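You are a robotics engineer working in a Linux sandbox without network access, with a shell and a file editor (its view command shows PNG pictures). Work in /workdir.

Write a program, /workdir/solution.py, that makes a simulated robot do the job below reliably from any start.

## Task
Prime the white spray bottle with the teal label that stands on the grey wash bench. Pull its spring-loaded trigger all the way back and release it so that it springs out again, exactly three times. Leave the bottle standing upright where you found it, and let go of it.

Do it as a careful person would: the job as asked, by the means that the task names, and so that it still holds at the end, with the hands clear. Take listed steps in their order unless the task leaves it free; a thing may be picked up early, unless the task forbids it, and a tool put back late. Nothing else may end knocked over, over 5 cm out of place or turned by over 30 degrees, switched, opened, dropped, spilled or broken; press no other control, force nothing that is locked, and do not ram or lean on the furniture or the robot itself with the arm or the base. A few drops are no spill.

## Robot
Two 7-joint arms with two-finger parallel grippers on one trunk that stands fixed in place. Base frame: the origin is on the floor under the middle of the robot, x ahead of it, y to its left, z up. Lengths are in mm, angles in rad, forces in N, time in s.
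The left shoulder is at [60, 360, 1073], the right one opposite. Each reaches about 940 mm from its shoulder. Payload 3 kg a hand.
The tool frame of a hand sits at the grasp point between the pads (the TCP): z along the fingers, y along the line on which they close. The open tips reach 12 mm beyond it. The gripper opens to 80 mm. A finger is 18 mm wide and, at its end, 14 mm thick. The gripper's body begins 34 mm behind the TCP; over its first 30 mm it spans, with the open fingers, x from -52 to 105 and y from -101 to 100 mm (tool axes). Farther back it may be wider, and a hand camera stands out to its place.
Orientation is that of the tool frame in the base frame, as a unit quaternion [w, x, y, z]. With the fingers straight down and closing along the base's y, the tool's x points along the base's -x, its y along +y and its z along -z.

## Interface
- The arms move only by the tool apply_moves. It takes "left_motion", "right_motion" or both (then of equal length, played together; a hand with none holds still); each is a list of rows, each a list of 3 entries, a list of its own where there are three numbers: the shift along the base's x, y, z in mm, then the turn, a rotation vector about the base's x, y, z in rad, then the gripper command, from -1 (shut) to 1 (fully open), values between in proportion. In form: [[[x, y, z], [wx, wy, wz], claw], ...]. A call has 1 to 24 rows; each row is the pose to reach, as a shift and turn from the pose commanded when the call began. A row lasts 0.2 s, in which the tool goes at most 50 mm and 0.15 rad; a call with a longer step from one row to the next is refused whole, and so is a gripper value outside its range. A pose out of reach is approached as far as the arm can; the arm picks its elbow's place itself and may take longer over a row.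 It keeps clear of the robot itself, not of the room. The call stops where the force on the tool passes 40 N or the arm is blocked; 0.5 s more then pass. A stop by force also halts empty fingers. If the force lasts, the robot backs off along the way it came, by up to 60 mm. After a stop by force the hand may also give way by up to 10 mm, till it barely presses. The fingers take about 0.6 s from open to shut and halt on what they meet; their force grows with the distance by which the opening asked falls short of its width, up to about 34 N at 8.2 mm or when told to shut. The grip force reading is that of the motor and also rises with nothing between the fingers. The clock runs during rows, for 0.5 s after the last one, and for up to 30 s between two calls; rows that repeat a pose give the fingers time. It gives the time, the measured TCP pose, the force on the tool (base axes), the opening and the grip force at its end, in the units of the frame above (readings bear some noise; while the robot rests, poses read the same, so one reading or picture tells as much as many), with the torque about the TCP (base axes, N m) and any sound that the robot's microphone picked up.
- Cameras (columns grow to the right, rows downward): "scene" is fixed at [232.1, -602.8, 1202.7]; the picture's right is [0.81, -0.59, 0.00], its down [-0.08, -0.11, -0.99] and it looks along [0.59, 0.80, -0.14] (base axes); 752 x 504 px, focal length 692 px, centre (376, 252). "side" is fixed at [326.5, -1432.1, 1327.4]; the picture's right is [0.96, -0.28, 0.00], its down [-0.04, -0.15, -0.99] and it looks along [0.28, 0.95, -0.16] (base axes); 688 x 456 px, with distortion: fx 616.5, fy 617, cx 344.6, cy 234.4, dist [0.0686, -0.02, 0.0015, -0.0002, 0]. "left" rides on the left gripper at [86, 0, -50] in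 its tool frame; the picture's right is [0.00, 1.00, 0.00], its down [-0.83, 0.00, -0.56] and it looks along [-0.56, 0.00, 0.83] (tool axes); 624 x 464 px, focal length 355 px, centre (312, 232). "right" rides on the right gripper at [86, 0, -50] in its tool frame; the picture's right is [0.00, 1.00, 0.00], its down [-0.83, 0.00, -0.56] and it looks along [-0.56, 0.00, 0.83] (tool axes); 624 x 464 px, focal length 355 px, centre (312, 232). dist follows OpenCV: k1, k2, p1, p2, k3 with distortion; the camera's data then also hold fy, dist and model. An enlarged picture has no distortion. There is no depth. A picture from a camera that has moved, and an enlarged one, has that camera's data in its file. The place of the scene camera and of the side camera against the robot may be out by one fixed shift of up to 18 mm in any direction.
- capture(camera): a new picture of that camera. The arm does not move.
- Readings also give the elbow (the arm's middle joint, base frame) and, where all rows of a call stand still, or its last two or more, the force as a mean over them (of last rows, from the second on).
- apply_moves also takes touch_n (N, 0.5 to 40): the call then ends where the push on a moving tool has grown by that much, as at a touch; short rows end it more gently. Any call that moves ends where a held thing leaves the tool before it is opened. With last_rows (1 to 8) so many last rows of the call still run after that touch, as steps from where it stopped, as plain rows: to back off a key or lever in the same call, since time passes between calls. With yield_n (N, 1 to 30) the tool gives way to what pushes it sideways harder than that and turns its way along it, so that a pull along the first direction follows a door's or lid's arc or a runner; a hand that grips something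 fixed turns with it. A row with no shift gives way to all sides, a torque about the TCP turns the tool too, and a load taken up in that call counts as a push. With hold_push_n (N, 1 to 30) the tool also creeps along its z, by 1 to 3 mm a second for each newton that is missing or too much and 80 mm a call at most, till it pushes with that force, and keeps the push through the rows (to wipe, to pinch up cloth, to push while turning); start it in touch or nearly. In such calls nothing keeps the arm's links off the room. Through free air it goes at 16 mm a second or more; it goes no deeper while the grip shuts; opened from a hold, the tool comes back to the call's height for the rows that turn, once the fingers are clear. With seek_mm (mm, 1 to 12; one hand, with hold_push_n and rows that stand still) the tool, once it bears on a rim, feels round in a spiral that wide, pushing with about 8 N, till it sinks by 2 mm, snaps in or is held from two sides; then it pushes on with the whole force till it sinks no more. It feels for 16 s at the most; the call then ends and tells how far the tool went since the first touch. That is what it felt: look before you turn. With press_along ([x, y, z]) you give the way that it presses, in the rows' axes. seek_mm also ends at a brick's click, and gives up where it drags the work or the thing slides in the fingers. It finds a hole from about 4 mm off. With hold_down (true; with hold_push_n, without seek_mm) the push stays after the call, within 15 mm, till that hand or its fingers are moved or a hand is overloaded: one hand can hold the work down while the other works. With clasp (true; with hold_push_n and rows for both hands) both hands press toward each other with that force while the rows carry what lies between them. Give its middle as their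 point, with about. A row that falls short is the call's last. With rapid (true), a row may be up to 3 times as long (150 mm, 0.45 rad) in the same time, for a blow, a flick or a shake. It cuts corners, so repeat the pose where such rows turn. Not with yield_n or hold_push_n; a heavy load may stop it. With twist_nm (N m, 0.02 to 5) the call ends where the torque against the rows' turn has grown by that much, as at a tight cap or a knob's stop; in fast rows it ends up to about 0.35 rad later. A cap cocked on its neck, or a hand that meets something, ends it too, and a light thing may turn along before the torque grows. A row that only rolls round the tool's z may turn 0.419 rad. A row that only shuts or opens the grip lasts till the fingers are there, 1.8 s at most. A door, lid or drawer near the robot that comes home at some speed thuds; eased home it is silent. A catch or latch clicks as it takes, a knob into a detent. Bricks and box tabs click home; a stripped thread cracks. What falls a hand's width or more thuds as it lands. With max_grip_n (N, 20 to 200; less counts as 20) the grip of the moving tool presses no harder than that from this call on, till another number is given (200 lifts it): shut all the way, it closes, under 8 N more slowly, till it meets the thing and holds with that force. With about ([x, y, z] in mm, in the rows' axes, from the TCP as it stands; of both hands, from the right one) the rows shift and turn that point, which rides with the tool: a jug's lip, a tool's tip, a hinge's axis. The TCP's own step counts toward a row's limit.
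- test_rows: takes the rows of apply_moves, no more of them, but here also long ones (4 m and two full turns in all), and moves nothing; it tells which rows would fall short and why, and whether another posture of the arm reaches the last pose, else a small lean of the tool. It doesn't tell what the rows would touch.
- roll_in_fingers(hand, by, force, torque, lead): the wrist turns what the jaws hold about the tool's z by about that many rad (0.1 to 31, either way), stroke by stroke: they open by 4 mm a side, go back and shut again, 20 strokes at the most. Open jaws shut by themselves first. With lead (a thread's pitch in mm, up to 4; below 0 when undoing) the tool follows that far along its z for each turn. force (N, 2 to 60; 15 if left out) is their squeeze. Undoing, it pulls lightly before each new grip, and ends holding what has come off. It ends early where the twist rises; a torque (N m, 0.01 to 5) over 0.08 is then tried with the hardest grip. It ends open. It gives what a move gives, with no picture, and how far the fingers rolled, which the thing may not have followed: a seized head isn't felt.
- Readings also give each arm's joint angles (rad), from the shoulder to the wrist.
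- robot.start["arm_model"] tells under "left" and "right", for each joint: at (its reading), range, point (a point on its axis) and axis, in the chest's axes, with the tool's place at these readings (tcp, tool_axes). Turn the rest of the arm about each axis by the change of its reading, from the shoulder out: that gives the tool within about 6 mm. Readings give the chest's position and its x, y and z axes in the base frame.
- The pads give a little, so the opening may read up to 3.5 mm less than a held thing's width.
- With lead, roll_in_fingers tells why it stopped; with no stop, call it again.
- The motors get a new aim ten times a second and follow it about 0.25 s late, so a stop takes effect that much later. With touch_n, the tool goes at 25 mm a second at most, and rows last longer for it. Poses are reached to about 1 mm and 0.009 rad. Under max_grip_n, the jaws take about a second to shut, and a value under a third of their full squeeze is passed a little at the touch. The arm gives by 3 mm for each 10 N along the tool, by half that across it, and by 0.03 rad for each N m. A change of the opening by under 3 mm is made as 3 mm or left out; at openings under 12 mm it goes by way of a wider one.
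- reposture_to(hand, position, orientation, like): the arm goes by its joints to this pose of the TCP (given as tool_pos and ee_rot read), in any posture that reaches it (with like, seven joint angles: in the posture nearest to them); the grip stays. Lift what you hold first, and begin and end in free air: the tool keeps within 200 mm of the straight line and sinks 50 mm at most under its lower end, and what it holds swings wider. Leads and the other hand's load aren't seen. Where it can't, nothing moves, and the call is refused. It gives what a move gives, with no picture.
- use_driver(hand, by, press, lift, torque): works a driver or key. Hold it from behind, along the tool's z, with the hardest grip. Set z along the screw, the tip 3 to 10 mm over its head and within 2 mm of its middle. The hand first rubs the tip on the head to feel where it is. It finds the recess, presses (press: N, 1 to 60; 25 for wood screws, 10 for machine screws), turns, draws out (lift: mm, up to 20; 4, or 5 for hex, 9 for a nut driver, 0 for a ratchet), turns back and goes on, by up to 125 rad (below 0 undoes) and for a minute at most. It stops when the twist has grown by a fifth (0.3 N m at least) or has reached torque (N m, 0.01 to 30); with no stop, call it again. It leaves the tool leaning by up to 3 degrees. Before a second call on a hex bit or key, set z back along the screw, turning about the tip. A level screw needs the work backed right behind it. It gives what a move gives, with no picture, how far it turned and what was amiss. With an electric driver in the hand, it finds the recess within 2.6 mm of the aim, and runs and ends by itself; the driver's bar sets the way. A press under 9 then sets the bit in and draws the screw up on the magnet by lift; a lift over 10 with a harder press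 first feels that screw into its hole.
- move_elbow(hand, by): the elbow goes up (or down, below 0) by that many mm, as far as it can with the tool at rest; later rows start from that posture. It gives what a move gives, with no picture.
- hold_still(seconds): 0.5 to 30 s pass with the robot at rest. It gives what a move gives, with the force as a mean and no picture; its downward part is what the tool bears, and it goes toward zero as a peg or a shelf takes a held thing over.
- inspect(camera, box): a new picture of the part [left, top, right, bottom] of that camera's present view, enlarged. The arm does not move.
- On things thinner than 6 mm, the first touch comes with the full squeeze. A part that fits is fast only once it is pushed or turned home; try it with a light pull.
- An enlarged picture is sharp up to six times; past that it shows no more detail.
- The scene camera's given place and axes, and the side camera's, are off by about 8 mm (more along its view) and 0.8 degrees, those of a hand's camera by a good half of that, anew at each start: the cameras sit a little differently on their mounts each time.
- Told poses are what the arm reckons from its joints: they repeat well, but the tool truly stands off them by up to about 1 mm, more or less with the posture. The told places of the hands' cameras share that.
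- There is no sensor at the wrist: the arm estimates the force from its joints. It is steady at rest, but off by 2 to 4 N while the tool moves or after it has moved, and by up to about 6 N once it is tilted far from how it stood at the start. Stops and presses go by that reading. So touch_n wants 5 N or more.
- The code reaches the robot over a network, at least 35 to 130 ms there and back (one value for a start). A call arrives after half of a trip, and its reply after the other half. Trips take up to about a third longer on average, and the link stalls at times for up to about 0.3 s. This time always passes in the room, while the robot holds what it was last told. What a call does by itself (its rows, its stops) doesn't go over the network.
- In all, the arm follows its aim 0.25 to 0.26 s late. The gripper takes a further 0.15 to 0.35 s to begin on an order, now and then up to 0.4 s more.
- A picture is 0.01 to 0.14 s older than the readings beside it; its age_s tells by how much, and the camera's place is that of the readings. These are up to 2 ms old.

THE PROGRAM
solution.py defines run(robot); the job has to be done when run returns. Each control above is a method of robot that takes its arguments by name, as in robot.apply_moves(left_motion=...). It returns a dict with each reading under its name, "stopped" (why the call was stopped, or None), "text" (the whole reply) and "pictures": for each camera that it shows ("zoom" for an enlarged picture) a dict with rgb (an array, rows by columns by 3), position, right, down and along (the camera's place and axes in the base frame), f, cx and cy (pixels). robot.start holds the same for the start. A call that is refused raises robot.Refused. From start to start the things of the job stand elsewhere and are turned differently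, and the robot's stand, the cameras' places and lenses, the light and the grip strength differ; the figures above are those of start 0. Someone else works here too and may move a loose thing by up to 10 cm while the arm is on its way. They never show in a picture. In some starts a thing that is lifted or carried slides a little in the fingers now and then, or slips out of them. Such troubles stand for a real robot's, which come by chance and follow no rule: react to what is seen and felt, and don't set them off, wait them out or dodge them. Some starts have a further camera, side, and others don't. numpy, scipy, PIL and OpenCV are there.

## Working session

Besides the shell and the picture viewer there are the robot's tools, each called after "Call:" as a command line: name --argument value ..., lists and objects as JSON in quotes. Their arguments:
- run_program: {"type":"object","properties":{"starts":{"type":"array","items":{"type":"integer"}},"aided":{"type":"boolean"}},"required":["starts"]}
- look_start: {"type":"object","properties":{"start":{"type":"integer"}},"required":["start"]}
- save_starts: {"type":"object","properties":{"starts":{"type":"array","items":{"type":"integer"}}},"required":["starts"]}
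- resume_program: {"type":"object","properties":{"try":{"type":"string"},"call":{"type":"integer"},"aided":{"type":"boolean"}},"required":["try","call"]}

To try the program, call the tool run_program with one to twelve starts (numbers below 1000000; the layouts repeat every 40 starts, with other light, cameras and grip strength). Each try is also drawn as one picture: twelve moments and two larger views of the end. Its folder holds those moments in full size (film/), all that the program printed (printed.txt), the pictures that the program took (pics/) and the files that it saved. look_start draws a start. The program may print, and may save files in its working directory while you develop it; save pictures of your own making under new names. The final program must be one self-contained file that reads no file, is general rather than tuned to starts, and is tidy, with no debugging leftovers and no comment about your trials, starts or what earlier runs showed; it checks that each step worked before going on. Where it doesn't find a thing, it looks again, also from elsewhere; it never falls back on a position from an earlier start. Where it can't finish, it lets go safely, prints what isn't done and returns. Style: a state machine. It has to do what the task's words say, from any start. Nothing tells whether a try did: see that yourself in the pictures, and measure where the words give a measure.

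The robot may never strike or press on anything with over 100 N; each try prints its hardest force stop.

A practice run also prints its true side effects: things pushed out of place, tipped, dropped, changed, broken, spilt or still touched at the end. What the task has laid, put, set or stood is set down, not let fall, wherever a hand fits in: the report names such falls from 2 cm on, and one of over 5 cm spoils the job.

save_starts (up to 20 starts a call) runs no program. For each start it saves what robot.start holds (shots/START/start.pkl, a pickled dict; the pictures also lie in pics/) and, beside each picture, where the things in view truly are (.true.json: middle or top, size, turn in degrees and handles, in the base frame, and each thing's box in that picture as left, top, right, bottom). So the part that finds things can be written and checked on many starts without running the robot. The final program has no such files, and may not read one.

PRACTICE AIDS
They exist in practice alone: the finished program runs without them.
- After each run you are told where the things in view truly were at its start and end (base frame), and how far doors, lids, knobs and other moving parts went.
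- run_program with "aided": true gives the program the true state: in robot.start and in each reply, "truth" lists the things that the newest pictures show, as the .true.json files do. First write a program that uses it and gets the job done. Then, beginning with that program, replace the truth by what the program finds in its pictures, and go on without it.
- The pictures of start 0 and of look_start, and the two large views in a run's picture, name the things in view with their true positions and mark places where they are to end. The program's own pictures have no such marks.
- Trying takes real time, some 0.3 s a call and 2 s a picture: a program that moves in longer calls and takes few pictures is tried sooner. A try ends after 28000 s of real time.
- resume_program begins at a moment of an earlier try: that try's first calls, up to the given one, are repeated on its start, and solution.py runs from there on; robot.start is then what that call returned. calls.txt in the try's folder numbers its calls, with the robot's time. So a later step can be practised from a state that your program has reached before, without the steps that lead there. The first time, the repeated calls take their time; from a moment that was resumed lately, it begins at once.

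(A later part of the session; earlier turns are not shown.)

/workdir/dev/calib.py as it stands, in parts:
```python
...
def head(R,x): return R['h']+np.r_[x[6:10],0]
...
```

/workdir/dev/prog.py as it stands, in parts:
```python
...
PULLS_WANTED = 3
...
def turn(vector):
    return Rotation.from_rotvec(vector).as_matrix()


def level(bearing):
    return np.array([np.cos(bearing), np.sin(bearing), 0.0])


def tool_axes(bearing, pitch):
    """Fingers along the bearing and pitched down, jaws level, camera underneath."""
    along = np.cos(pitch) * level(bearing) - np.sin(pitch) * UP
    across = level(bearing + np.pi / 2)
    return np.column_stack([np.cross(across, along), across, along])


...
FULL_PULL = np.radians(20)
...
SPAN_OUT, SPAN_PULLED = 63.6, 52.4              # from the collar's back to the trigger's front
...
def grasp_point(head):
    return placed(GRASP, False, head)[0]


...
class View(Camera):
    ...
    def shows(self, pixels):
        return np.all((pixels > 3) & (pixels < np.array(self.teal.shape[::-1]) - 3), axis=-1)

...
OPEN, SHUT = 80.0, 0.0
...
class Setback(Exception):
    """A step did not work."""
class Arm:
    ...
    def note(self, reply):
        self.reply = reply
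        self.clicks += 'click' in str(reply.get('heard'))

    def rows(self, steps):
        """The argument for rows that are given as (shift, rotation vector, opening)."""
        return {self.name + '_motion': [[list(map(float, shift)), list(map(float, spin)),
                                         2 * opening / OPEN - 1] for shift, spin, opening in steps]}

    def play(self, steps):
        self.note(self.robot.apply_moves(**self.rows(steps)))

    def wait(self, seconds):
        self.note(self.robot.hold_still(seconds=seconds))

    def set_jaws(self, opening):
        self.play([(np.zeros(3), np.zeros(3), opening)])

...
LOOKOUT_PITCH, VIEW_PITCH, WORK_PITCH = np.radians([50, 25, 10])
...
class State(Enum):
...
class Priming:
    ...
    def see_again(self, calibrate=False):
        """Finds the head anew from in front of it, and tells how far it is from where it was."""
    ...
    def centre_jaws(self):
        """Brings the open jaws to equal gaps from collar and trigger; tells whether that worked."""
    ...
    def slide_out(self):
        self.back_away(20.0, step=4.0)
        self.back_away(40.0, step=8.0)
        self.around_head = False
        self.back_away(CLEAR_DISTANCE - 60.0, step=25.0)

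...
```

```bash
cd /workdir && wc -l dev/prog.py && cat dev/prog.py
```

```text
586 dev/prog.py
"""Primes the spray bottle: three full pulls of its trigger, with the bottle left standing.

One hand comes in level from the side and takes the collar and the trigger between its jaws,
so that shutting them pulls the trigger without pushing the bottle over. The bottle is found
by fitting a model of its teal spray head to the pictures of that hand's camera.

Lengths are in mm and angles in rad. A "head" is the array (x, y, z, yaw, pull): the middle of
the collar's lower rim in the base frame, the bearing of the nozzle, and the trigger's angle.
"""
from collections import Counter
from enum import Enum, auto

import cv2
import numpy as np
from scipy import ndimage
from scipy.optimize import least_squares
from scipy.spatial import ConvexHull
from scipy.spatial.transform import Rotation

PULLS_WANTED = 3
UP = np.array([0.0, 0.0, 1.0])


# ---------------------------------------------------------------- geometry

def turn(vector):
    return Rotation.from_rotvec(vector).as_matrix()


def level(bearing):
    return np.array([np.cos(bearing), np.sin(bearing), 0.0])


def tool_axes(bearing, pitch):
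    """Fingers along the bearing and pitched down, jaws level, camera underneath."""
    along = np.cos(pitch) * level(bearing) - np.sin(pitch) * UP
    across = level(bearing + np.pi / 2)
    return np.column_stack([np.cross(across, along), across, along])


def angle_between(first, second):
    return abs((first - second + np.pi) % (2 * np.pi) - np.pi)


# ---------------------------------------------------------------- the spray head's shape
# Its own frame: x toward the nozzle, z up, the origin in the middle of the collar's lower rim.

def drum(radius, low, high):
    return np.array([radius * level(a) + z * UP
                     for a in np.linspace(0, 2 * np.pi, 24, endpoint=False) for z in (low, high)])


def prism(profile, half_width):
    return np.array([(x, y, z) for x, z in profile for y in (-half_width, half_width)], float)


PARTS = [  # corners of a convex part, whether it is teal, whether it swings with the trigger
    (drum(16.5, 0, 19), True, False),                                               # collar
    (drum(10.8, 19, 33), True, False),                                              # stem
    (prism([(31, 39), (39.7, 42), (47.6, 13.2), (39.3, 15.3)], 5.3), True, True),   # trigger
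    (prism([(39.3, 15.3), (47.6, 13.2), (44.5, -5.9), (39.1, -7.8)], 5.3), True, True),
    (prism([(44, 44.3), (58.2, 44.3), (58.2, 59.2), (44, 59.2)], 7.1), True, False),  # nozzle
    (drum(13.8, -25, 0), False, False),                                             # neck
    (prism([(-30, 31), (9.5, 31), (44, 39.5), (44, 61), (-25, 61)], 13), False, False),  # shroud
]
HEAD_ROOM = drum(62, -10, 62)                   # holds the head whichever way it points
PIVOT = np.array([35.0, 0.0, 39.0])
FULL_PULL = np.radians(20)
COLLAR_AREA, COLLAR_MIDDLE = 860.0, 14.0        # of collar and stem, seen from the side
TEAL_SPOTS = np.array([(36.5, 0, 33), (41, 0, 22), (43, 0, 10), (42, 0, -2), (51, 0, 52)])
SPAN_OUT, SPAN_PULLED = 63.6, 52.4              # from the collar's back to the trigger's front
GRASP = np.array([15.3, 0.0, 1.0])              # the middle of that span, trigger out


def placed(points, swings, head):
    """Points of the head's own frame in the base frame."""
    swung = (points - PIVOT) @ turn([0, head[4], 0]).T + PIVOT
    points = np.where(np.reshape(swings, (-1, 1)), swung, points)
    return points @ turn(head[3] * UP).T + head[:3]


def grasp_point(head):
    return placed(GRASP, False, head)[0]


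# ---------------------------------------------------------------- seeing

class Camera:
    """A picture's pinhole camera, corrected by a shift and a turn of its mount."""

    def __init__(self, picture, mount):
        axes = np.column_stack([picture['right'], picture['down'], picture['along']])
        self.origin = np.asarray(picture['position']) + axes @ mount[:3]
        self.axes = axes @ turn(mount[3:])
        self.f, self.centre = picture['f'], np.array([picture['cx'], picture['cy']])

    def project(self, points):
        local = (points - self.origin) @ self.axes
        return self.centre + self.f * local[..., :2] / np.maximum(local[..., 2:], 1.0)

    def rays(self, pixels):
        return np.column_stack([(pixels - self.centre) / self.f, np.ones(len(pixels))]) @ self.axes.T

    def pixels_per_mm(self, point):
        return self.f / max((point - self.origin) @ self.axes[:, 2], 1.0)


class View(Camera):
    """A picture's teal regions, and each pixel's distance from them (below 0 inside)."""

    def __init__(self, picture, mount):
        super().__init__(picture, mount)
        smooth = cv2.GaussianBlur(picture['rgb'].astype(np.float32), (0, 0), 1.0) + 1.0
        cast = np.median((smooth / smooth[..., 1:2]).reshape(-1, 3), axis=0)
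        red, green, blue = np.moveaxis(smooth / np.clip(cast, 0.8, 1.25), 2, 0)
        self.teal = ndimage.binary_opening(
            (red < 0.83 * (green + blue) / 2) & (blue > 0.75 * green) & (blue < 1.25 * green))
        gap = ndimage.distance_transform_edt(~self.teal) - ndimage.distance_transform_edt(self.teal)
        self.gap = ndimage.gaussian_filter(gap - 0.5 * np.sign(gap), 0.8)

    def shows(self, pixels):
        return np.all((pixels > 3) & (pixels < np.array(self.teal.shape[::-1]) - 3), axis=-1)

    def gap_at(self, pixels):
        return ndimage.map_coordinates(self.gap, [pixels[..., 1] - 0.5, pixels[..., 0] - 0.5],
                                       order=1, mode='nearest')


def expected_teal(view, head, pixels):
    """Which of the pixels would show a teal part, by casting their rays at the model."""
    rays = view.rays(pixels)
    nearest, teal = np.full(len(rays), np.inf), np.zeros(len(rays), bool)
    for corners, is_teal, swings in PARTS:
        faces = ConvexHull(placed(corners, swings, head) - view.origin).equations
        slope = rays @ faces[:, :3].T
        reach = -faces[:, 3] / np.where(slope == 0, 1e-9, slope)
        enter = np.where(slope < 0, reach, 0).max(axis=1)
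        hit = (enter < np.where(slope >= 0, reach, np.inf).min(axis=1)) & (enter < nearest)
        nearest[hit], teal[hit] = enter[hit], is_teal
    return teal


def outline(view, head):
    """The model's points that lie on a border of teal in this view, and which of them swing."""
    samples = []
    for corners, is_teal, swings in PARTS:
        pixels = view.project(placed(corners, swings, head))
        ring = ConvexHull(pixels, qhull_options='QJ').vertices
        for i, j in zip(ring, np.roll(ring, -1)):
            edge, drawn = corners[j] - corners[i], pixels[j] - pixels[i]
            outward = np.array([drawn[1], -drawn[0]]) / (np.linalg.norm(drawn) + 1e-9)
            count = int(np.ceil(np.linalg.norm(edge) / 2.5))
            samples += [(corners[i] + edge * (k + 0.5) / count, outward, is_teal, swings)
                        for k in range(count)]
    points, outward, is_teal, swings = map(np.array, zip(*samples))
    pixels = view.project(placed(points, swings, head))
    step = 0.6 * view.pixels_per_mm(head[:3]) * outward
    border = (view.shows(pixels) & (expected_teal(view, head, pixels - step) == is_teal)
              & (expected_teal(view, head, pixels + step) != is_teal))
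    return points[border], swings[border]


def overlap(view, head):
    """How well the model's teal and the picture's agree around the head, from 0 to 1."""
    corners = np.clip(view.project(head[:3] + HEAD_ROOM), 0, view.teal.shape[::-1])
    ticks = np.linspace(corners.min(axis=0), corners.max(axis=0), 90)
    pixels = np.stack(np.meshgrid(*ticks.T), axis=-1).reshape(-1, 2)
    expected, seen = expected_teal(view, head, pixels), view.gap_at(pixels) < 0
    return (expected & seen).sum() / max((expected | seen).sum(), 200)


def fit_head(view, guess, spread):
    """Moves the model from a guess, good to about spread, till its outline lies on the teal's."""
    head, scale = guess, view.pixels_per_mm(guess[:3])
    for tolerance in (4.0, 2.0, 1.0, 0.6):
        points, swings = outline(view, head)
        if len(points) < 20:
            return guess, 0.0

        def misfit(change):
            gaps = view.gap_at(view.project(placed(points, swings, guess + change[:5] * spread)))
            errors = (gaps - change[5]) / max(tolerance * scale, 0.7)
            return np.concatenate([2 * np.sign(errors) * np.sqrt(np.log1p(errors ** 2)), change])

        start = np.append((head - guess) / spread, 0.0)
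        head = guess + least_squares(misfit, start, max_nfev=25).x[:5] * spread
    return head, overlap(view, head)


def best_fit(view, guesses, spread, least):
    """The best of the fits from these guesses, or None where its overlap is under least."""
    fits = [fit_head(view, guess, np.array(spread)) for guess in guesses]
    head, score = max(fits, key=lambda fit: fit[1], default=(None, 0.0))
    return head if score > least else None


def find_head(view):
    """Looks for the head in the whole picture, trying each teal patch as its collar."""
    labels, count = ndimage.label(view.teal)
    ranked = []
    for label in range(1, count + 1):
        rows, columns = np.nonzero(labels == label)
        if len(rows) < 150:
            continue
        ray = view.rays(np.array([[columns.mean() + 0.5, rows.mean() + 0.5]]))[0]
        depth = view.f * np.sqrt(COLLAR_AREA / len(rows))
        for yaw in np.linspace(-np.pi, np.pi, 18, endpoint=False):
            heads = [np.append(view.origin + ray * depth * k - COLLAR_MIDDLE * UP, [yaw, 0.0])
                     for k in (0.9, 1.0, 1.1, 1.2)]
            gaps = [view.gap_at(view.project(placed(TEAL_SPOTS, False, head))) for head in heads]
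            misses = np.abs(np.array(gaps) * depth / view.f + 3).mean(axis=1)
            ranked.append((misses.min(), heads[misses.argmin()]))
    ranked.sort(key=lambda entry: entry[0])
    promising = sorted((head for _, head in ranked[:24]), key=lambda head: -overlap(view, head))
    return best_fit(view, promising[:4], [30, 30, 30, 0.4, 0.02], least=0.68)


def track_head(view, head):
    """Finds the head again from between the jaws, where little more than its underside shows."""
    guesses = [np.append(head[:3] + shift * level(head[3]), [head[3], pull])
               for shift in (-8, -4, 0, 4, 8) for pull in (0.0, FULL_PULL / 2, FULL_PULL)]
    guesses.sort(key=lambda guess: -overlap(view, guess))
    return best_fit(view, guesses[:2], [5, 5, 0.3, 0.02, 0.2], least=0.5)


def pad_edges(picture, expected, side):
    """The column of a dark finger pad's inner edge and the row of its tip, or None."""
    grey = cv2.GaussianBlur(picture['rgb'].astype(np.float32).mean(axis=2), (0, 0), 1.0)
    f = picture['f']
    steps = np.arange(int(-0.12 * f), int(0.23 * f))
    columns = np.clip(int(expected[0]) + side * steps, 0, grey.shape[1] - 1)
    rows = np.clip(int(expected[1]) + steps, 0, grey.shape[0] - 1)
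    window = grey[np.ix_(rows, columns)]
    dark, light = np.percentile(window, [3, 70])
    mask = ndimage.binary_opening(window < 0.6 * dark + 0.4 * light, iterations=2)
    labels, count = ndimage.label(mask)
    if count == 0 or light < 2 * dark:
        return None
    pad = labels == 1 + np.argmax(np.bincount(labels.ravel())[1:])
    inner = pad.any(axis=0).argmax()
    tip = pad[:, inner + int(0.05 * f):inner + int(0.11 * f)].argmax(axis=0)
    if inner == 0 or len(tip) == 0 or tip.min() == 0 or np.ptp(tip) > 3:
        return None
    return columns[inner] + (side < 0), rows[0] + np.median(tip)


def measure_mount(picture, position, axes):
    """How a hand's camera sits on its mount, from where it sees the open pads; or None."""
    spread = np.array([3, 3, 6, 0.007, 0.007, 0.01])

    def edges(mount):
        camera = Camera(picture, mount)
        return np.array([(camera.project(position + axes @ [-9, side * 40.3, 9.6])[0],
                          camera.project(position + axes @ [2.5, side * 47, 12.7])[1])
                         for side in (-1, 1)])

    seen = [pad_edges(picture, at, side) for at, side in zip(edges(np.zeros(6)), (-1, 1))]
    if None in seen:
        return None
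    fit = least_squares(lambda x: np.append(2 * (edges(x * spread) - seen), x), np.zeros(6))
    return fit.x * spread if np.abs(fit.fun).max() < 4 else None


# ---------------------------------------------------------------- moving

OPEN, SHUT = 80.0, 0.0
SIDE_OF = {'left': 1, 'right': -1}
SHOULDER = np.array([60.0, 360.0, 1073.0])      # this and the places below: of the left arm
PARKED = np.array([450.0, 350.0, 1200.0])
LOOKOUTS = [(np.array([600.0, 250.0, 1230.0]), (-0.6, 0.3)),    # a place, and bearings from it
            (np.array([540.0, 420.0, 1300.0]), (0.3, -0.7)),
            (np.array([560.0, 60.0, 1260.0]), (-0.5, 0.2))]
ELBOW_UP = [0.4, 0.3, -0.1, 1.8, 1.8, 0.5, -1.9]


class Setback(Exception):
    """A step did not work."""


class Arm:
    """One arm, with its gripper, its camera and its latest readings."""

    def __init__(self, robot, name):
        self.robot, self.name, self.side = robot, name, SIDE_OF[name]
        self.reply, self.mount, self.clicks = robot.start, None, 0

    def own(self, place):
        """A place of the left arm, mirrored where this is the right one."""
        return place * [1, self.side, 1]

    @property
    def position(self):
        return np.array(self.reply[self.name + '_tool_pos'], float)

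    @property
    def axes(self):
        return Rotation.from_quat(np.roll(self.reply[self.name + '_ee_rot'], -1)).as_matrix()

    @property
    def opening(self):
        return self.reply[self.name + '_gripper_width']

    def note(self, reply):
        self.reply = reply
        self.clicks += 'click' in str(reply.get('heard'))

    def rows(self, steps):
        """The argument for rows that are given as (shift, rotation vector, opening)."""
        return {self.name + '_motion': [[list(map(float, shift)), list(map(float, spin)),
                                         2 * opening / OPEN - 1] for shift, spin, opening in steps]}

    def play(self, steps):
        self.note(self.robot.apply_moves(**self.rows(steps)))

    def wait(self, seconds):
        self.note(self.robot.hold_still(seconds=seconds))

    def set_jaws(self, opening):
        self.play([(np.zeros(3), np.zeros(3), opening)])

    def way_to(self, position, axes):
        return position - self.position, Rotation.from_matrix(axes @ self.axes.T).as_rotvec()

    def reaches(self, position, axes):
        reply = self.robot.test_rows(**self.rows([(*self.way_to(position, axes), OPEN)]))
        return 'fall short' not in reply['text']

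    def move(self, position, axes, step=40.0):
        """Goes straight to the pose with open jaws, by at most step a row."""
        shift, spin = self.way_to(position, axes)
        count = 1 + int(max(np.linalg.norm(shift) / step, np.linalg.norm(spin) / min(0.13, step / 200)))
        for done in range(0, count, 24):
            self.play([(shift * k / count, spin * k / count, OPEN)
                       for k in range(1, min(24, count - done) + 1)])
            if self.reply['stopped']:
                raise Setback('a move was stopped: %s' % self.reply['stopped'])
        self.confirm(position, axes)

    def swing_to(self, position, axes):
        """Goes to the pose by the joints, into the posture that reaches far ahead."""
        orientation = np.roll(Rotation.from_matrix(axes).as_quat(), 1)
        self.note(self.robot.reposture_to(hand=self.name, position=position.tolist(),
                                          orientation=orientation.tolist(), like=ELBOW_UP))
        self.confirm(position, axes)

    def confirm(self, position, axes):
        shift, spin = self.way_to(position, axes)
        if np.linalg.norm(shift) > 5 or np.linalg.norm(spin) > 0.05:
            raise Setback('the %s hand fell short by %.0f mm' % (self.name, np.linalg.norm(shift)))

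    def park(self):
        self.move(self.own(PARKED), tool_axes(0.0, np.pi / 2))

    def look(self, calibrate=False):
        picture = self.robot.capture(camera=self.name)['pictures'][self.name]
        if calibrate:
            mount = measure_mount(picture, self.position, self.axes)
            self.mount = self.mount if mount is None else mount
        return View(picture, np.zeros(6) if self.mount is None else self.mount)


# ---------------------------------------------------------------- the job

LOOKOUT_PITCH, VIEW_PITCH, WORK_PITCH = np.radians([50, 25, 10])
VIEW_DISTANCE, CLEAR_DISTANCE = 200.0, 150.0
STAND_OFFS = (120.0, 70.0, 45.0)
READY_OPENING = 70.0


class State(Enum):
    SEARCH = auto()
    APPROACH = auto()
    LINE_UP = auto()
    ENTER = auto()
    CENTRE = auto()
    PULL = auto()
    RELEASE = auto()
    WITHDRAW = auto()
    CHECK = auto()
    RECOVER = auto()
    GIVE_UP = auto()
    END = auto()


MOST_VISITS = {State.APPROACH: 10, State.PULL: PULLS_WANTED + 3, State.RECOVER: 4}


class Priming:
    """The state machine. Each state is a method that returns the next state."""

    def __init__(self, robot):
        self.robot = robot
        self.arms = {name: Arm(robot, name) for name in SIDE_OF}
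        self.arm = None             # the arm at work; the other one is parked
        self.head = None            # where the head was last seen
        self.found_at = None        # where it stood before it was first touched
        self.quarter = None         # the turn from the nozzle's bearing to the hand's
        self.around_head = False    # whether the jaws are around the head
        self.pulls = 0
        self.trouble = None

    def run(self):
        state, visits = State.SEARCH, Counter()
        while state is not State.END:
            visits[state] += 1
            if visits[state] > MOST_VISITS.get(state, np.inf):
                state = State.GIVE_UP
            try:
                state = getattr(self, state.name.lower())()
            except (Setback, self.robot.Refused) as setback:
                self.trouble = '%s: %s' % (state.name, setback)
                print('Setback in', self.trouble)
                state = State.END if state is State.GIVE_UP else State.RECOVER

    # ---- helpers

    def use(self, name):
        if self.arm is not self.arms[name]:
            self.arms['left' if name == 'right' else 'right'].park()
            self.arm = self.arms[name]

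    def work_pose(self, stand_off=0.0):
        """The pose with the jaws around the head, or that far level behind it."""
        bearing = self.head[3] + self.quarter
        return grasp_point(self.head) - stand_off * level(bearing), tool_axes(bearing, WORK_PITCH)

    def see_again(self, calibrate=False):
        """Finds the head anew from in front of it, and tells how far it is from where it was."""
        for _ in range(2):
            head = find_head(self.arm.look(calibrate))
            if head is not None:
                moved = np.linalg.norm(head[:3] - self.head[:3]) + 50 * angle_between(head[3], self.head[3])
                self.head = head
                return moved
        raise Setback('the bottle is not in view')

    def see_between_jaws(self):
        for _ in range(3):
            head = track_head(self.arm.look(), self.head)
            if head is not None:
                return head
        return None

    def centre_jaws(self):
        """Brings the open jaws to equal gaps from collar and trigger; tells whether that worked."""
        for _ in range(5):
            head = self.see_between_jaws()
            if head is None:
                return False
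            self.head = head
            if np.linalg.norm(grasp_point(head) - self.arm.position) < 2.0:
                return True
            self.arm.move(grasp_point(head), self.arm.axes, step=4.0)
        return False

    def back_away(self, distance, step):
        ahead = self.arm.axes[:, 2] * [1, 1, 0]
        self.arm.move(self.arm.position - distance * ahead / np.linalg.norm(ahead), self.arm.axes, step)

    def slide_out(self):
        self.back_away(20.0, step=4.0)
        self.back_away(40.0, step=8.0)
        self.around_head = False
        self.back_away(CLEAR_DISTANCE - 60.0, step=25.0)

    def let_go(self):
        """Opens the jaws and takes the hand away from the bottle, wherever it is."""
        if self.around_head:
            self.arm.set_jaws(OPEN)
            self.arm.wait(1.0)
            self.centre_jaws()
            self.slide_out()
        elif self.head is not None:
            distance = np.linalg.norm(grasp_point(self.head) - self.arm.position)
            if distance < CLEAR_DISTANCE - 10:
                self.back_away(CLEAR_DISTANCE - distance, step=25.0)

    # ---- states

    def search(self):
        for name in ('right', 'left'):
            self.use(name)
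            for place, bearings in LOOKOUTS:
                for bearing in bearings:
                    self.arm.move(self.arm.own(place), tool_axes(self.arm.side * bearing, LOOKOUT_PITCH))
                    self.head = find_head(self.arm.look())
                    if self.head is not None:
                        return State.APPROACH
        self.trouble = 'no upright spray bottle was found'
        return State.GIVE_UP

    def approach(self):
        """Faces the head's flank, with the arm and from the side that point most straight at it."""
        def straightness(choice):
            way = self.head[:3] - self.arms[choice[0]].own(SHOULDER)
            return way @ level(self.head[3] + choice[1]) / np.linalg.norm(way)

        name, self.quarter = max(((name, quarter) for name in self.arms
                                  for quarter in (-np.pi / 2, np.pi / 2)), key=straightness)
        self.use(name)
        axes = tool_axes(self.head[3] + self.quarter, VIEW_PITCH)
        self.arm.swing_to(grasp_point(self.head) - VIEW_DISTANCE * axes[:, 2], axes)
        return State.LINE_UP if self.see_again(calibrate=True) < 50 else State.APPROACH

    def line_up(self):
        """Closes in by stages, looking at each, since the bottle may be moved meanwhile."""
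        for stand_off in STAND_OFFS:
            farthest = stand_off == STAND_OFFS[0]
            self.arm.move(*self.work_pose(stand_off), step=30.0 if farthest else 15.0)
            if self.see_again(calibrate=farthest) > (25 if farthest else 8):
                self.let_go()
                return State.APPROACH
        if self.arm.mount is None:
            raise Setback('the camera could not be set by the finger pads')
        return State.ENTER

    def enter(self):
        if not self.arm.reaches(*self.work_pose()):
            raise Setback('the bottle is out of reach')
        if self.pulls == 0:
            self.found_at = self.head
        self.arm.move(*self.work_pose(STAND_OFFS[-1] - 5), step=6.0)
        self.around_head = True
        self.arm.move(*self.work_pose(), step=6.0)
        return State.CENTRE

    def centre(self):
        if not self.centre_jaws():
            raise Setback('the head is not between the jaws')
        if self.head[4] > FULL_PULL / 4:
            raise Setback('the trigger has not sprung out')
        return State.PULL if self.pulls < PULLS_WANTED else State.WITHDRAW

    def pull(self):
        """Shuts the jaws in one go, the hand giving way so that the collar stays where it is."""
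        self.arm.set_jaws(READY_OPENING)
        shift = -(SPAN_OUT - SPAN_PULLED) / 2 * level(self.head[3])
        clicks = self.arm.clicks
        self.arm.play([(0.4 * shift, np.zeros(3), READY_OPENING), (shift, np.zeros(3), SHUT)])
        self.arm.wait(0.8)
        seen = self.see_between_jaws()
        looks_pulled = seen is not None and seen[4] > 0.85 * FULL_PULL
        if self.arm.clicks > clicks or (looks_pulled and abs(self.arm.opening - SPAN_PULLED) < 4):
            self.pulls += 1
            print('Pull %d: jaws at %.1f mm' % (self.pulls, self.arm.opening))
        else:
            self.trouble = 'the trigger did not go all the way back'
            print('Not counted:', self.trouble)
        return State.RELEASE

    def release(self):
        self.arm.set_jaws(OPEN)
        if self.arm.opening < OPEN - 3:
            raise Setback('the jaws did not open')
        self.arm.move(*self.work_pose(), step=6.0)
        self.arm.wait(0.5)
        return State.CENTRE

    def withdraw(self):
        self.slide_out()
        return State.CHECK

    def check(self):
        self.see_again()
        shift = self.head[:3] - self.found_at[:3]
        turned = angle_between(self.head[3], self.found_at[3])
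        if abs(shift[2]) > 8 or np.linalg.norm(shift) > 30 or turned > 0.35:
            print('Not done: the trigger was pulled %d times, but the bottle is %.0f mm and %.0f degrees '
                  'from where it stood.' % (self.pulls, np.linalg.norm(shift), np.degrees(turned)))
        else:
            print('Done: %d pulls; the bottle stands free, %.0f mm from where it stood.'
                  % (self.pulls, np.linalg.norm(shift)))
        return State.END

    def recover(self):
        self.let_go()
        return State.SEARCH if self.pulls < PULLS_WANTED else State.CHECK

    def give_up(self):
        print('Not done: %d of %d pulls were made (%s).' % (self.pulls, PULLS_WANTED, self.trouble))
        self.let_go()
        return State.END


def run(robot):
    Priming(robot).run()
```

```bash
cd /workdir && cat dev/wrap.py && echo ------- && cat dev/exp.py && ls runs | tail -20
```

```text
# ======== development wrapper
import pickle as _pk
_run = run
def run(robot):
    out = open('out.txt', 'w'); st = {}; pics = []
    def P(*a): print(*a, file=out, flush=True)
    def th(truth):
        T = {t['name']: t for t in truth or []}
        if 'spray bottle trigger' not in T: return None
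        t = T['spray bottle trigger']; n = np.cross([0, 0, -1.], t['axis']); n /= np.linalg.norm(n)
        st['tilt'] = T.get('spray bottle', {}).get('tilt')
        return np.r_[np.array(t['pivot']) - 35 * n - [0, 0, 39], np.arctan2(n[1], n[0]), np.radians(t['now'])]
    def rel(h, t):
        d = h[:3] - t[:3]
        return '%.1f %.1f %.1f y%.1f a%.1f' % (d @ level(t[3]), d @ level(t[3] - np.pi / 2), d[2], np.degrees((h[3] - t[3] + np.pi) % (2 * np.pi) - np.pi), np.degrees(h[4]))
    class W:
        start = robot.start; Refused = robot.Refused
        def __getattr__(s, name):
            def call(**k):
                r = getattr(robot, name)(**k)
                t = th(r.get('truth'))
                if t is not None: st['t'] = t; st.setdefault('t0', t)
                if name == 'capture': pics.append((st.get('state'), r, st.get('last'))); return r
                if 'time' in r:
                    st['last'] = r; h = st.get('hand', 'right')
                    P('  %-12s t%.1f' % (name, r['time']), r[h + '_tool_pos'], 'w%.1f g%.0f' % (r[h + '_gripper_width'], r[h + '_finger_force']), 'F', r[h + '_contact_force'], r.get('heard') or '', r['stopped'] or '', ('| ' + rel(t, st['t0']) + ' tilt %s' % st['tilt']) if t is not None else '', r[h + '_joint angles'] if st.get('state') in ('search', 'approach', 'enter') else '')
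                    if POLL and t is not None and st.get('state') in ('pull', 'release') and name == 'apply_moves':
                        v = []
                        for _ in range(POLL):
                            q = robot.test_rows(right_motion=[[[0, 0, 0], [0, 0, 0], 1]]); u = th(q['truth'])
                            v.append('%d/%d' % (round(np.degrees(u[4])), round((u[:3] - st['t0'][:3]) @ level(u[3]))))
                        P('     poll', ' '.join(v))
                else: P('  ', name, r['text'][:200])
                return r
            return call
    g = globals(); bf = g['best_fit']; mm = g['measure_mount']
    def best_fit(view, *a, **k):
        h = bf(view, *a, **k)
        P('    FIT', None if h is None else '%s ov%.2f %s' % (np.round(h[:3], 1), overlap(view, h), rel(h, st['t']) if 't' in st else 'y%.1f a%.1f' % tuple(np.degrees(h[3:]))))
        return h
    def measure_mount(*a):
        m = mm(*a); P('    MOUNT', None if m is None else np.round(m * [1, 1, 1, 57, 57, 57], 1)); return m
    g['best_fit'] = best_fit; g['measure_mount'] = measure_mount
    for s in State:
        n = s.name.lower()
        if hasattr(Priming, n):
            def wrap(f, n):
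                def w(self):
                    st['state'] = n; st['hand'] = self.arm.name if self.arm else 'right'; P(n.upper()); return f(self)
                return w
            setattr(Priming, n, wrap(getattr(Priming, n), n))
    try: _run(W())
    finally:
        g['best_fit'] = bf; g['measure_mount'] = mm
        _pk.dump(pics, open('log.pkl', 'wb'))
POLL = 0
-------


# ======== experiment
CONF = {'B': (5, -1, 30, 10, 0), 'C': (5, -2.5, 30, 10, 0), 'D': (5, 1, 30, 5, 0), 'E': (5, -0.5, 30, 5, 0), 'F': (5, 1, 30, 10, 3),
        'G': (5, 3.5, 30, 5, 0), 'H': (5, 3, 30, 10, 3), 'I': (5, -2.5, 30, 5, 0)}
SEQ = list(CONF) * 3
PULLS_WANTED = len(SEQ); MOST_VISITS[State.PULL] = len(SEQ)
class X(Priming):
    k = 0; before = None
    def centre(self):
        s = super().centre()
        if self.before is not None:
            d = self.head[:3] - self.before[:3]
            print(self.info, 'creep %.1f %.1f %.1f' % (d @ level(self.head[3]), d @ level(self.head[3] - np.pi / 2), np.degrees(self.head[3] - self.before[3])), file=self.out, flush=True)
        self.before = self.head
        return s
    pitch = 10; roll = 0
    def work_pose(self, stand_off=0.0):
        bearing = self.head[3] + self.quarter
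        return grasp_point(self.head) - stand_off * level(bearing), turn(np.radians(self.roll) * level(bearing)) @ tool_axes(bearing, np.radians(self.pitch))
    def pull(self):
        name = SEQ[self.k]; sh, z, mg, self.pitch, self.roll = CONF[name]; self.k += 1; a = self.arm; roll = 0; GRASP[2] = z
        a.move(*self.work_pose(), step=4.0)
        a.move(*self.work_pose(), step=4.0)
        a.set_jaws(READY_OPENING)
        shift = -sh * level(self.head[3]); c = a.clicks
        w = -roll * level(self.head[3] - np.pi / 2)
        rows = [(0.4 * shift, np.zeros(3), READY_OPENING), (shift, np.zeros(3), SHUT)]
        if roll: rows += [(shift, np.zeros(3), SHUT), (shift, w, SHUT)]
        a.note(self.robot.apply_moves(**a.rows(rows), max_grip_n=mg))
        T = lambda: {t['name']: t for t in a.reply['truth']}
        a1 = T()['spray bottle trigger']['now']; st = a.reply['stopped']; w1 = a.opening
        a.wait(0.8); t = T(); b = t['spray bottle']
        d = np.array(t['spray bottle trigger']['pivot']) - placed(PIVOT, False, self.head)[0]
        self.info = '%s clicks %d a %d %d w %.1f %.1f g %.0f head %.1f %.1f tilt %d foot %s %s' % (name, a.clicks - c, a1, t['spray bottle trigger']['now'], w1, a.opening, a.reply['right_finger_force'], d @ level(self.head[3]), d[2], b['tilt'], b['foot_top_z'][0], 'STOP' if st else '-')
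        self.pulls += 1
        return State.RELEASE
def run(robot):
    x = X(robot); x.out = open('out.txt', 'w'); x.run(); print('.' * 10)
013_start106
013_start107
013_start109
013_start110
013_start111
013_start112
013_start113
013_start114
014_start107
014_start109
014_start111
014_start112
014_start114
014_start47
015_start107
015_start109
015_start111
015_start112
015_start114
015_start47
```

```bash
cd /workdir && grep -h STOP runs/01[45]_*/out.txt | head; echo; cat runs/015_start107/out.txt | head -30; echo; sed -n 1,200p runs/013_start106/out.txt | cut -c1-200 | head -90
```

```text
B clicks 1 a 20 20 w 52.6 52.6 g 30 head 1.0 -1.1 tilt 0 foot 860.0 - creep 0.2 -0.8 0.3
C clicks 1 a 20 20 w 51.8 51.7 g 30 head 0.9 -0.0 tilt 1 foot 860.0 - creep 2.7 -1.2 0.4
D clicks 1 a 20 20 w 52.7 52.7 g 30 head 0.3 -0.6 tilt 0 foot 860.0 - creep 0.3 -0.1 0.2
E clicks 1 a 20 20 w 52.6 52.6 g 30 head 1.5 0.3 tilt 1 foot 860.0 - creep 3.5 -0.8 0.5
F clicks 1 a 20 20 w 53.6 53.6 g 30 head 0.9 -0.7 tilt 0 foot 860.0 - creep 0.7 -0.1 0.8
G clicks 1 a 20 20 w 52.9 52.9 g 30 head 0.9 0.2 tilt 0 foot 860.0 - creep -4.0 -5.0 3.0
H clicks 1 a 20 20 w 53.5 53.5 g 29 head -1.0 1.4 tilt 1 foot 860.0 - creep 2.7 -0.9 0.5
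I clicks 1 a 20 20 w 50.9 50.9 g 30 head 1.5 0.4 tilt 1 foot 860.0 - creep 5.3 -1.6 0.7
B clicks 1 a 20 20 w 52.6 52.6 g 30 head 0.7 -0.4 tilt 0 foot 860.0 - creep 0.6 -0.0 0.3
C clicks 1 a 20 20 w 50.9 50.9 g 30 head 0.9 0.5 tilt 0 foot 860.0 - creep 3.2 -1.0 0.4
D clicks 1 a 20 20 w 52.9 52.9 g 30 head 0.7 -0.7 tilt 0 foot 860.0 - creep -0.2 -0.4 0.1
E clicks 1 a 20 20 w 52.6 52.6 g 30 head -0.5 -0.7 tilt 0 foot 860.0 - creep 1.2 -0.2 0.3
F clicks 1 a 20 20 w 53.5 53.5 g 30 head -0.0 0.4 tilt 1 foot 860.0 - creep 3.0 -0.7 -0.0
G clicks 1 a 20 20 w 53.3 53.1 g 30 head -0.2 0.4 tilt 1 foot 860.0 - creep 3.4 -1.0 0.8
H clicks 1 a 20 20 w 54.0 54.0 g 31 head 0.9 -0.7 tilt 0 foot 860.0 - creep -0.4 0.0 0.2
I clicks 1 a 20 20 w 51.1 50.9 g 29 head -0.3 1.2 tilt 1 foot 860.0 - creep 5.3 -1.2 0.4
B clicks 1 a 20 20 w 52.0 52.0 g 30 head -0.1 0.3 tilt 1 foot 860.0 - creep 3.0 -0.5 0.6
C clicks 1 a 20 20 w 51.7 51.7 g 30 head 0.7 0.2 tilt 1 foot 860.0 - creep 3.2 -0.4 0.3
D clicks 1 a 20 20 w 52.9 52.9 g 30 head -0.3 -0.7 tilt 0 foot 860.0 - creep 0.2 -0.4 0.1
E clicks 1 a 20 20 w 52.7 52.7 g 30 head 0.9 -0.7 tilt 0 foot 860.0 - creep 0.2 0.2 0.2
F clicks 1 a 20 20 w 53.5 53.5 g 30 head 0.1 -0.6 tilt 0 foot 860.0 - creep 2.3 -0.5 0.4
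G clicks 1 a 20 20 w 53.1 53.1 g 30 head -0.5 -0.7 tilt 0 foot 860.0 - creep 0.6 -0.5 0.3
H clicks 1 a 20 20 w 53.6 53.6 g 30 head -0.3 0.4 tilt 1 foot 860.0 - creep 2.2 -0.5 0.3
I clicks 1 a 20 20 w 51.1 50.9 g 29 head 0.6 0.3 tilt 1 foot 860.0 - creep 6.7 -1.4 1.0

SEARCH
  apply_moves  t1.4 [519.5, -178.0, 1109.8] w80.0 g0 F [2.1, 1.2, -2.4]    [0.281, -0.188, 0.091, 2.182, 0.019, 1.148, 0.358]
  apply_moves  t3.4 [600.3, -249.8, 1230.0] w80.0 g0 F [0.3, -1.1, -2.1]    [0.421, -0.356, -0.239, 2.265, 0.34, 0.609, -0.653]
    FIT [ 833.     9.1 1071.6] ov0.90 y133.3 a-0.8
APPROACH
  reposture_to t7.2 [690.9, -103.9, 1156.7] w80.0 g0 F [4.2, 0.1, 2.8]    [0.499, 0.087, -0.087, 1.988, 1.721, 0.316, -1.869]
    MOUNT [ 4.3 -0.5  9.3  0.   0.1 -0.5]
    FIT [ 835.4   16.6 1068.2] ov0.92 y133.9 a-0.5
LINE_UP
  apply_moves  t10.1 [738.3, -56.5, 1069.2] w80.0 g0 F [5.0, 0.8, -2.0]    
    MOUNT [ 4.  -0.6  9.1  0.   0.1 -0.5]
    FIT [ 833.9   15.2 1068.9] ov0.94 y134.7 a-0.3
  apply_moves  t12.7 [772.9, -22.4, 1070.1] w80.0 g0 F [5.4, 0.6, -2.2]    
    FIT [ 833.7   14.8 1068.7] ov0.94 y135.2 a-0.3
  apply_moves  t14.8 [791.1, -6.5, 1070.1] w80.0 g0 F [5.5, 0.6, -0.4]    
    FIT [ 833.4   14.8 1068.6] ov0.93 y135.1 a-0.1
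ENTER
   test_rows every row is in reach
  apply_moves  t16.9 [794.1, -2.3, 1069.8] w80.0 g0 F [5.4, 0.9, -1.0]    [0.513, 0.581, -0.094, 1.518, 2.337, 0.503, -2.412]
  apply_moves  t18.9 [822.8, 25.6, 1068.7] w80.0 g0 F [4.4, -1.0, -0.8]    [0.529, 0.716, -0.091, 1.312, 2.253, 0.442, -2.297]
CENTRE
    FIT [ 833.9   15.  1068.7] ov0.75 y134.9 a-0.3
PULL
  apply_moves  t20.9 [822.8, 25.3, 1069.2] w70.0 g0 F [4.7, -0.7, -1.0]    
  apply_moves  t22.6 [827.0, 21.1, 1068.4] w51.8 g32 F [5.1, 3.1, -0.5] click   
  hold_still   t24.0 [827.3, 21.0, 1068.5] w51.8 g32 F [5.7, 2.8, 0.1]    
    FIT [ 834.2   13.7 1069. ] ov0.78 y135.0 a21.3
RELEASE
  apply_moves  t26.1 [826.7, 21.6, 1069.9] w80.0 g1 F [3.2, 3.0, -0.4]    
  apply_moves  t26.9 [823.9, 25.1, 1068.9] w79.8 g0 F [5.2, -0.3, -1.0]    
  hold_still   t28.0 [823.8, 25.5, 1069.0] w79.8 g0 F [5.2, -0.2, -0.9]    
CENTRE
    FIT [ 830.2   17.  1068.8] ov0.71 y134.6 a-0.4
  apply_moves  t29.8 [819.3, 28.2, 1069.6] w79.8 g0 F [5.3, 0.9, -0.5]    
    FIT [ 830.2   17.2 1068.8] ov0.72 y134.8 a-0.3
PULL
  apply_moves  t31.6 [819.3, 28.1, 1069.2] w69.8 g0 F [5.7, 1.3, -1.1]    
  apply_moves  t33.8 [822.9, 23.9, 1069.4] w52.6 g31 F [4.4, 0.2, -1.2] click   
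  hold_still   t35.2 [823.0, 24.0, 1069.4] w52.6 g32 F [4.6, 0.1, -1.2]    
    FIT [ 830.2   16.7 1068.8] ov0.77 y133.9 a20.9
RELEASE
  apply_moves  t38.3 [823.0, 24.0, 1069.2] w79.6 g0 F [4.3, 1.5, -0.2]    
  apply_moves  t39.1 [819.1, 28.3, 1069.9] w79.6 g0 F [6.5, -0.4, 1.5]    
  hold_still   t40.2 [819.3, 28.1, 1070.0] w79.6 g0 F [6.6, -0.3, 1.5]    
CENTRE
    FIT [ 830.3   16.7 1068.8] ov0.73 y134.7 a-0.2
PULL
  apply_moves  t42.0 [819.3, 28.1, 1070.0] w69.6 g0 F [6.6, -0.4, 1.5]    
  apply_moves  t44.7 [823.0, 24.5, 1069.8] w52.3 g32 F [2.8, 0.0, -2.8] click   
  hold_still   t46.2 [823.0, 24.5, 1069.9] w52.3 g31 F [3.0, 0.9, -3.9]    
    FIT [ 829.7   16.7 1069.2] ov0.76 y134.9 a21.0
RELEASE
  apply_moves  t48.8 [823.0, 24.4, 1070.1] w80.0 g0 F [6.4, 2.3, -0.4]    
  apply_moves  t49.6 [819.9, 27.3, 1070.3] w80.0 g0 F [3.8, 1.0, -1.7]    
  hold_still   t50.8 [820.0, 27.1, 1069.9] w80.0 g0 F [4.5, 1.1, -1.8]    
CENTRE
    FIT [ 828.    18.8 1068.9] ov0.73 y134.6 a-0.1
  apply_moves  t52.5 [816.9, 29.5, 1068.8] w80.0 g0 F [5.4, 1.4, 0.1]    
    FIT [ 828.1   18.7 1068.9] ov0.73 y134.7 a-0.3
WITHDRAW
  apply_moves  t55.0 [803.3, 15.4, 1070.0] w80.0 g0 F [5.8, 2.2, -0.8]    
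  apply_moves  t56.8 [774.2, -12.7, 1069.9] w80.0 g0 F [8.2, 1.8, -1.1]    
  apply_moves  t58.2 [710.4, -76.0, 1069.8] w80.0 g0 F [6.6, 1.0, 0.0]    
CHECK
    FIT [ 829.    19.9 1069.3] ov0.92 y134.5 a-0.3
```

```bash
cd /workdir && cp dev/prog.py dev/prog_v1.py && python3 - <<'EOF'
p='dev/prog.py'
s=open(p).read()
def rep(a,b):
    global s
    assert s.count(a)==1,(s.count(a),a)
    s=s.replace(a,b)
rep("from collections import Counter\n","from collections import Counter\nfrom contextlib import suppress\n")
rep("SPAN_OUT, SPAN_PULLED = 63.6, 52.4 ","SPAN_OUT, SPAN_PULLED = 63.6, 53.6 ")
rep("GRASP = np.array([15.3, 0.0, 1.0])","GRASP = np.array([15.3, 0.0, 2.0])")
rep("""    def play(self, steps):
        self.note(self.robot.apply_moves(**self.rows(steps)))
""","""    def play(self, steps, **options):
        self.note(self.robot.apply_moves(**self.rows(steps), **options))
""")
rep('''    \"\"\"Finds the head again from between the jaws, where little more than its underside shows.\"\"\"
''','''    \"\"\"Finds the head near where it was, with its trigger's angle; also from between the jaws.\"\"\"
''')
rep("""VIEW_DISTANCE, CLEAR_DISTANCE = 200.0, 150.0
STAND_OFFS = (120.0, 70.0, 45.0)
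READY_OPENING = 70.0
""","""WORK_ROLL = np.radians(3)                       # keeps the rear finger under the shroud's tail
VIEW_DISTANCE, CLEAR_DISTANCE = 200.0, 150.0
STAND_OFFS = (120.0, 70.0, 45.0)
READY_OPENING = 70.0
SQUEEZE_N = 30
""")
rep("""        bearing = self.head[3] + self.quarter
        return grasp_point(self.head) - stand_off * level(bearing), tool_axes(bearing, WORK_PITCH)
""","""        bearing = self.head[3] + self.quarter
        axes = turn(WORK_ROLL * level(self.head[3] - np.pi / 2)) @ tool_axes(bearing, WORK_PITCH)
        return grasp_point(self.head) - stand_off * level(bearing), axes
""")
s=s.replace("see_between_jaws","see_closely")
rep("""            self.centre_jaws()
            self.slide_out()
""","""            with suppress(Setback):
                self.centre_jaws()
            self.slide_out()
""")
rep("""        return State.LINE_UP if self.see_again(calibrate=True) < 50 else State.APPROACH
""","""        if self.see_again(calibrate=True) > 50:
            return State.APPROACH
        return State.LINE_UP if self.pulls < PULLS_WANTED else State.CHECK
""")
rep("""        self.arm.play([(0.4 * shift, np.zeros(3), READY_OPENING), (shift, np.zeros(3), SHUT)])
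        self.arm.wait(0.8)
        seen = self.see_closely()
        looks_pulled = seen is not None and seen[4] > 0.85 * FULL_PULL
        if self.arm.clicks > clicks or (looks_pulled and abs(self.arm.opening - SPAN_PULLED) < 4):
""","""        self.arm.play([(0.4 * shift, np.zeros(3), READY_OPENING), (shift, np.zeros(3), SHUT)],
                      max_grip_n=SQUEEZE_N)
        if self.arm.reply['stopped']:
            self.arm.set_jaws(SHUT)
        self.arm.wait(0.8)
        seen = self.see_closely()
        looks_short = seen is not None and seen[4] < 0.85 * FULL_PULL
        if self.arm.clicks > clicks or (abs(self.arm.opening - SPAN_PULLED) < 3 and not looks_short):
""")
rep("""        self.see_again()
        shift = self.head[:3] - self.found_at[:3]
""","""        self.see_again()
        seen = self.see_closely()
        if seen is None or seen[4] > FULL_PULL / 4:
            raise Setback('the trigger is not seen to be out')
        shift = self.head[:3] - self.found_at[:3]
""")
rep("""        return State.SEARCH if self.pulls < PULLS_WANTED else State.CHECK
""","""        return State.SEARCH
""")
open(p,'w').write(s)
EOF
cat dev/prog.py dev/wrap.py > solution.py && python3 -c "import solution" && sed -n '/^def run/,$p' dev/prog.py
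```

```text
def run(robot):
    Priming(robot).run()
```

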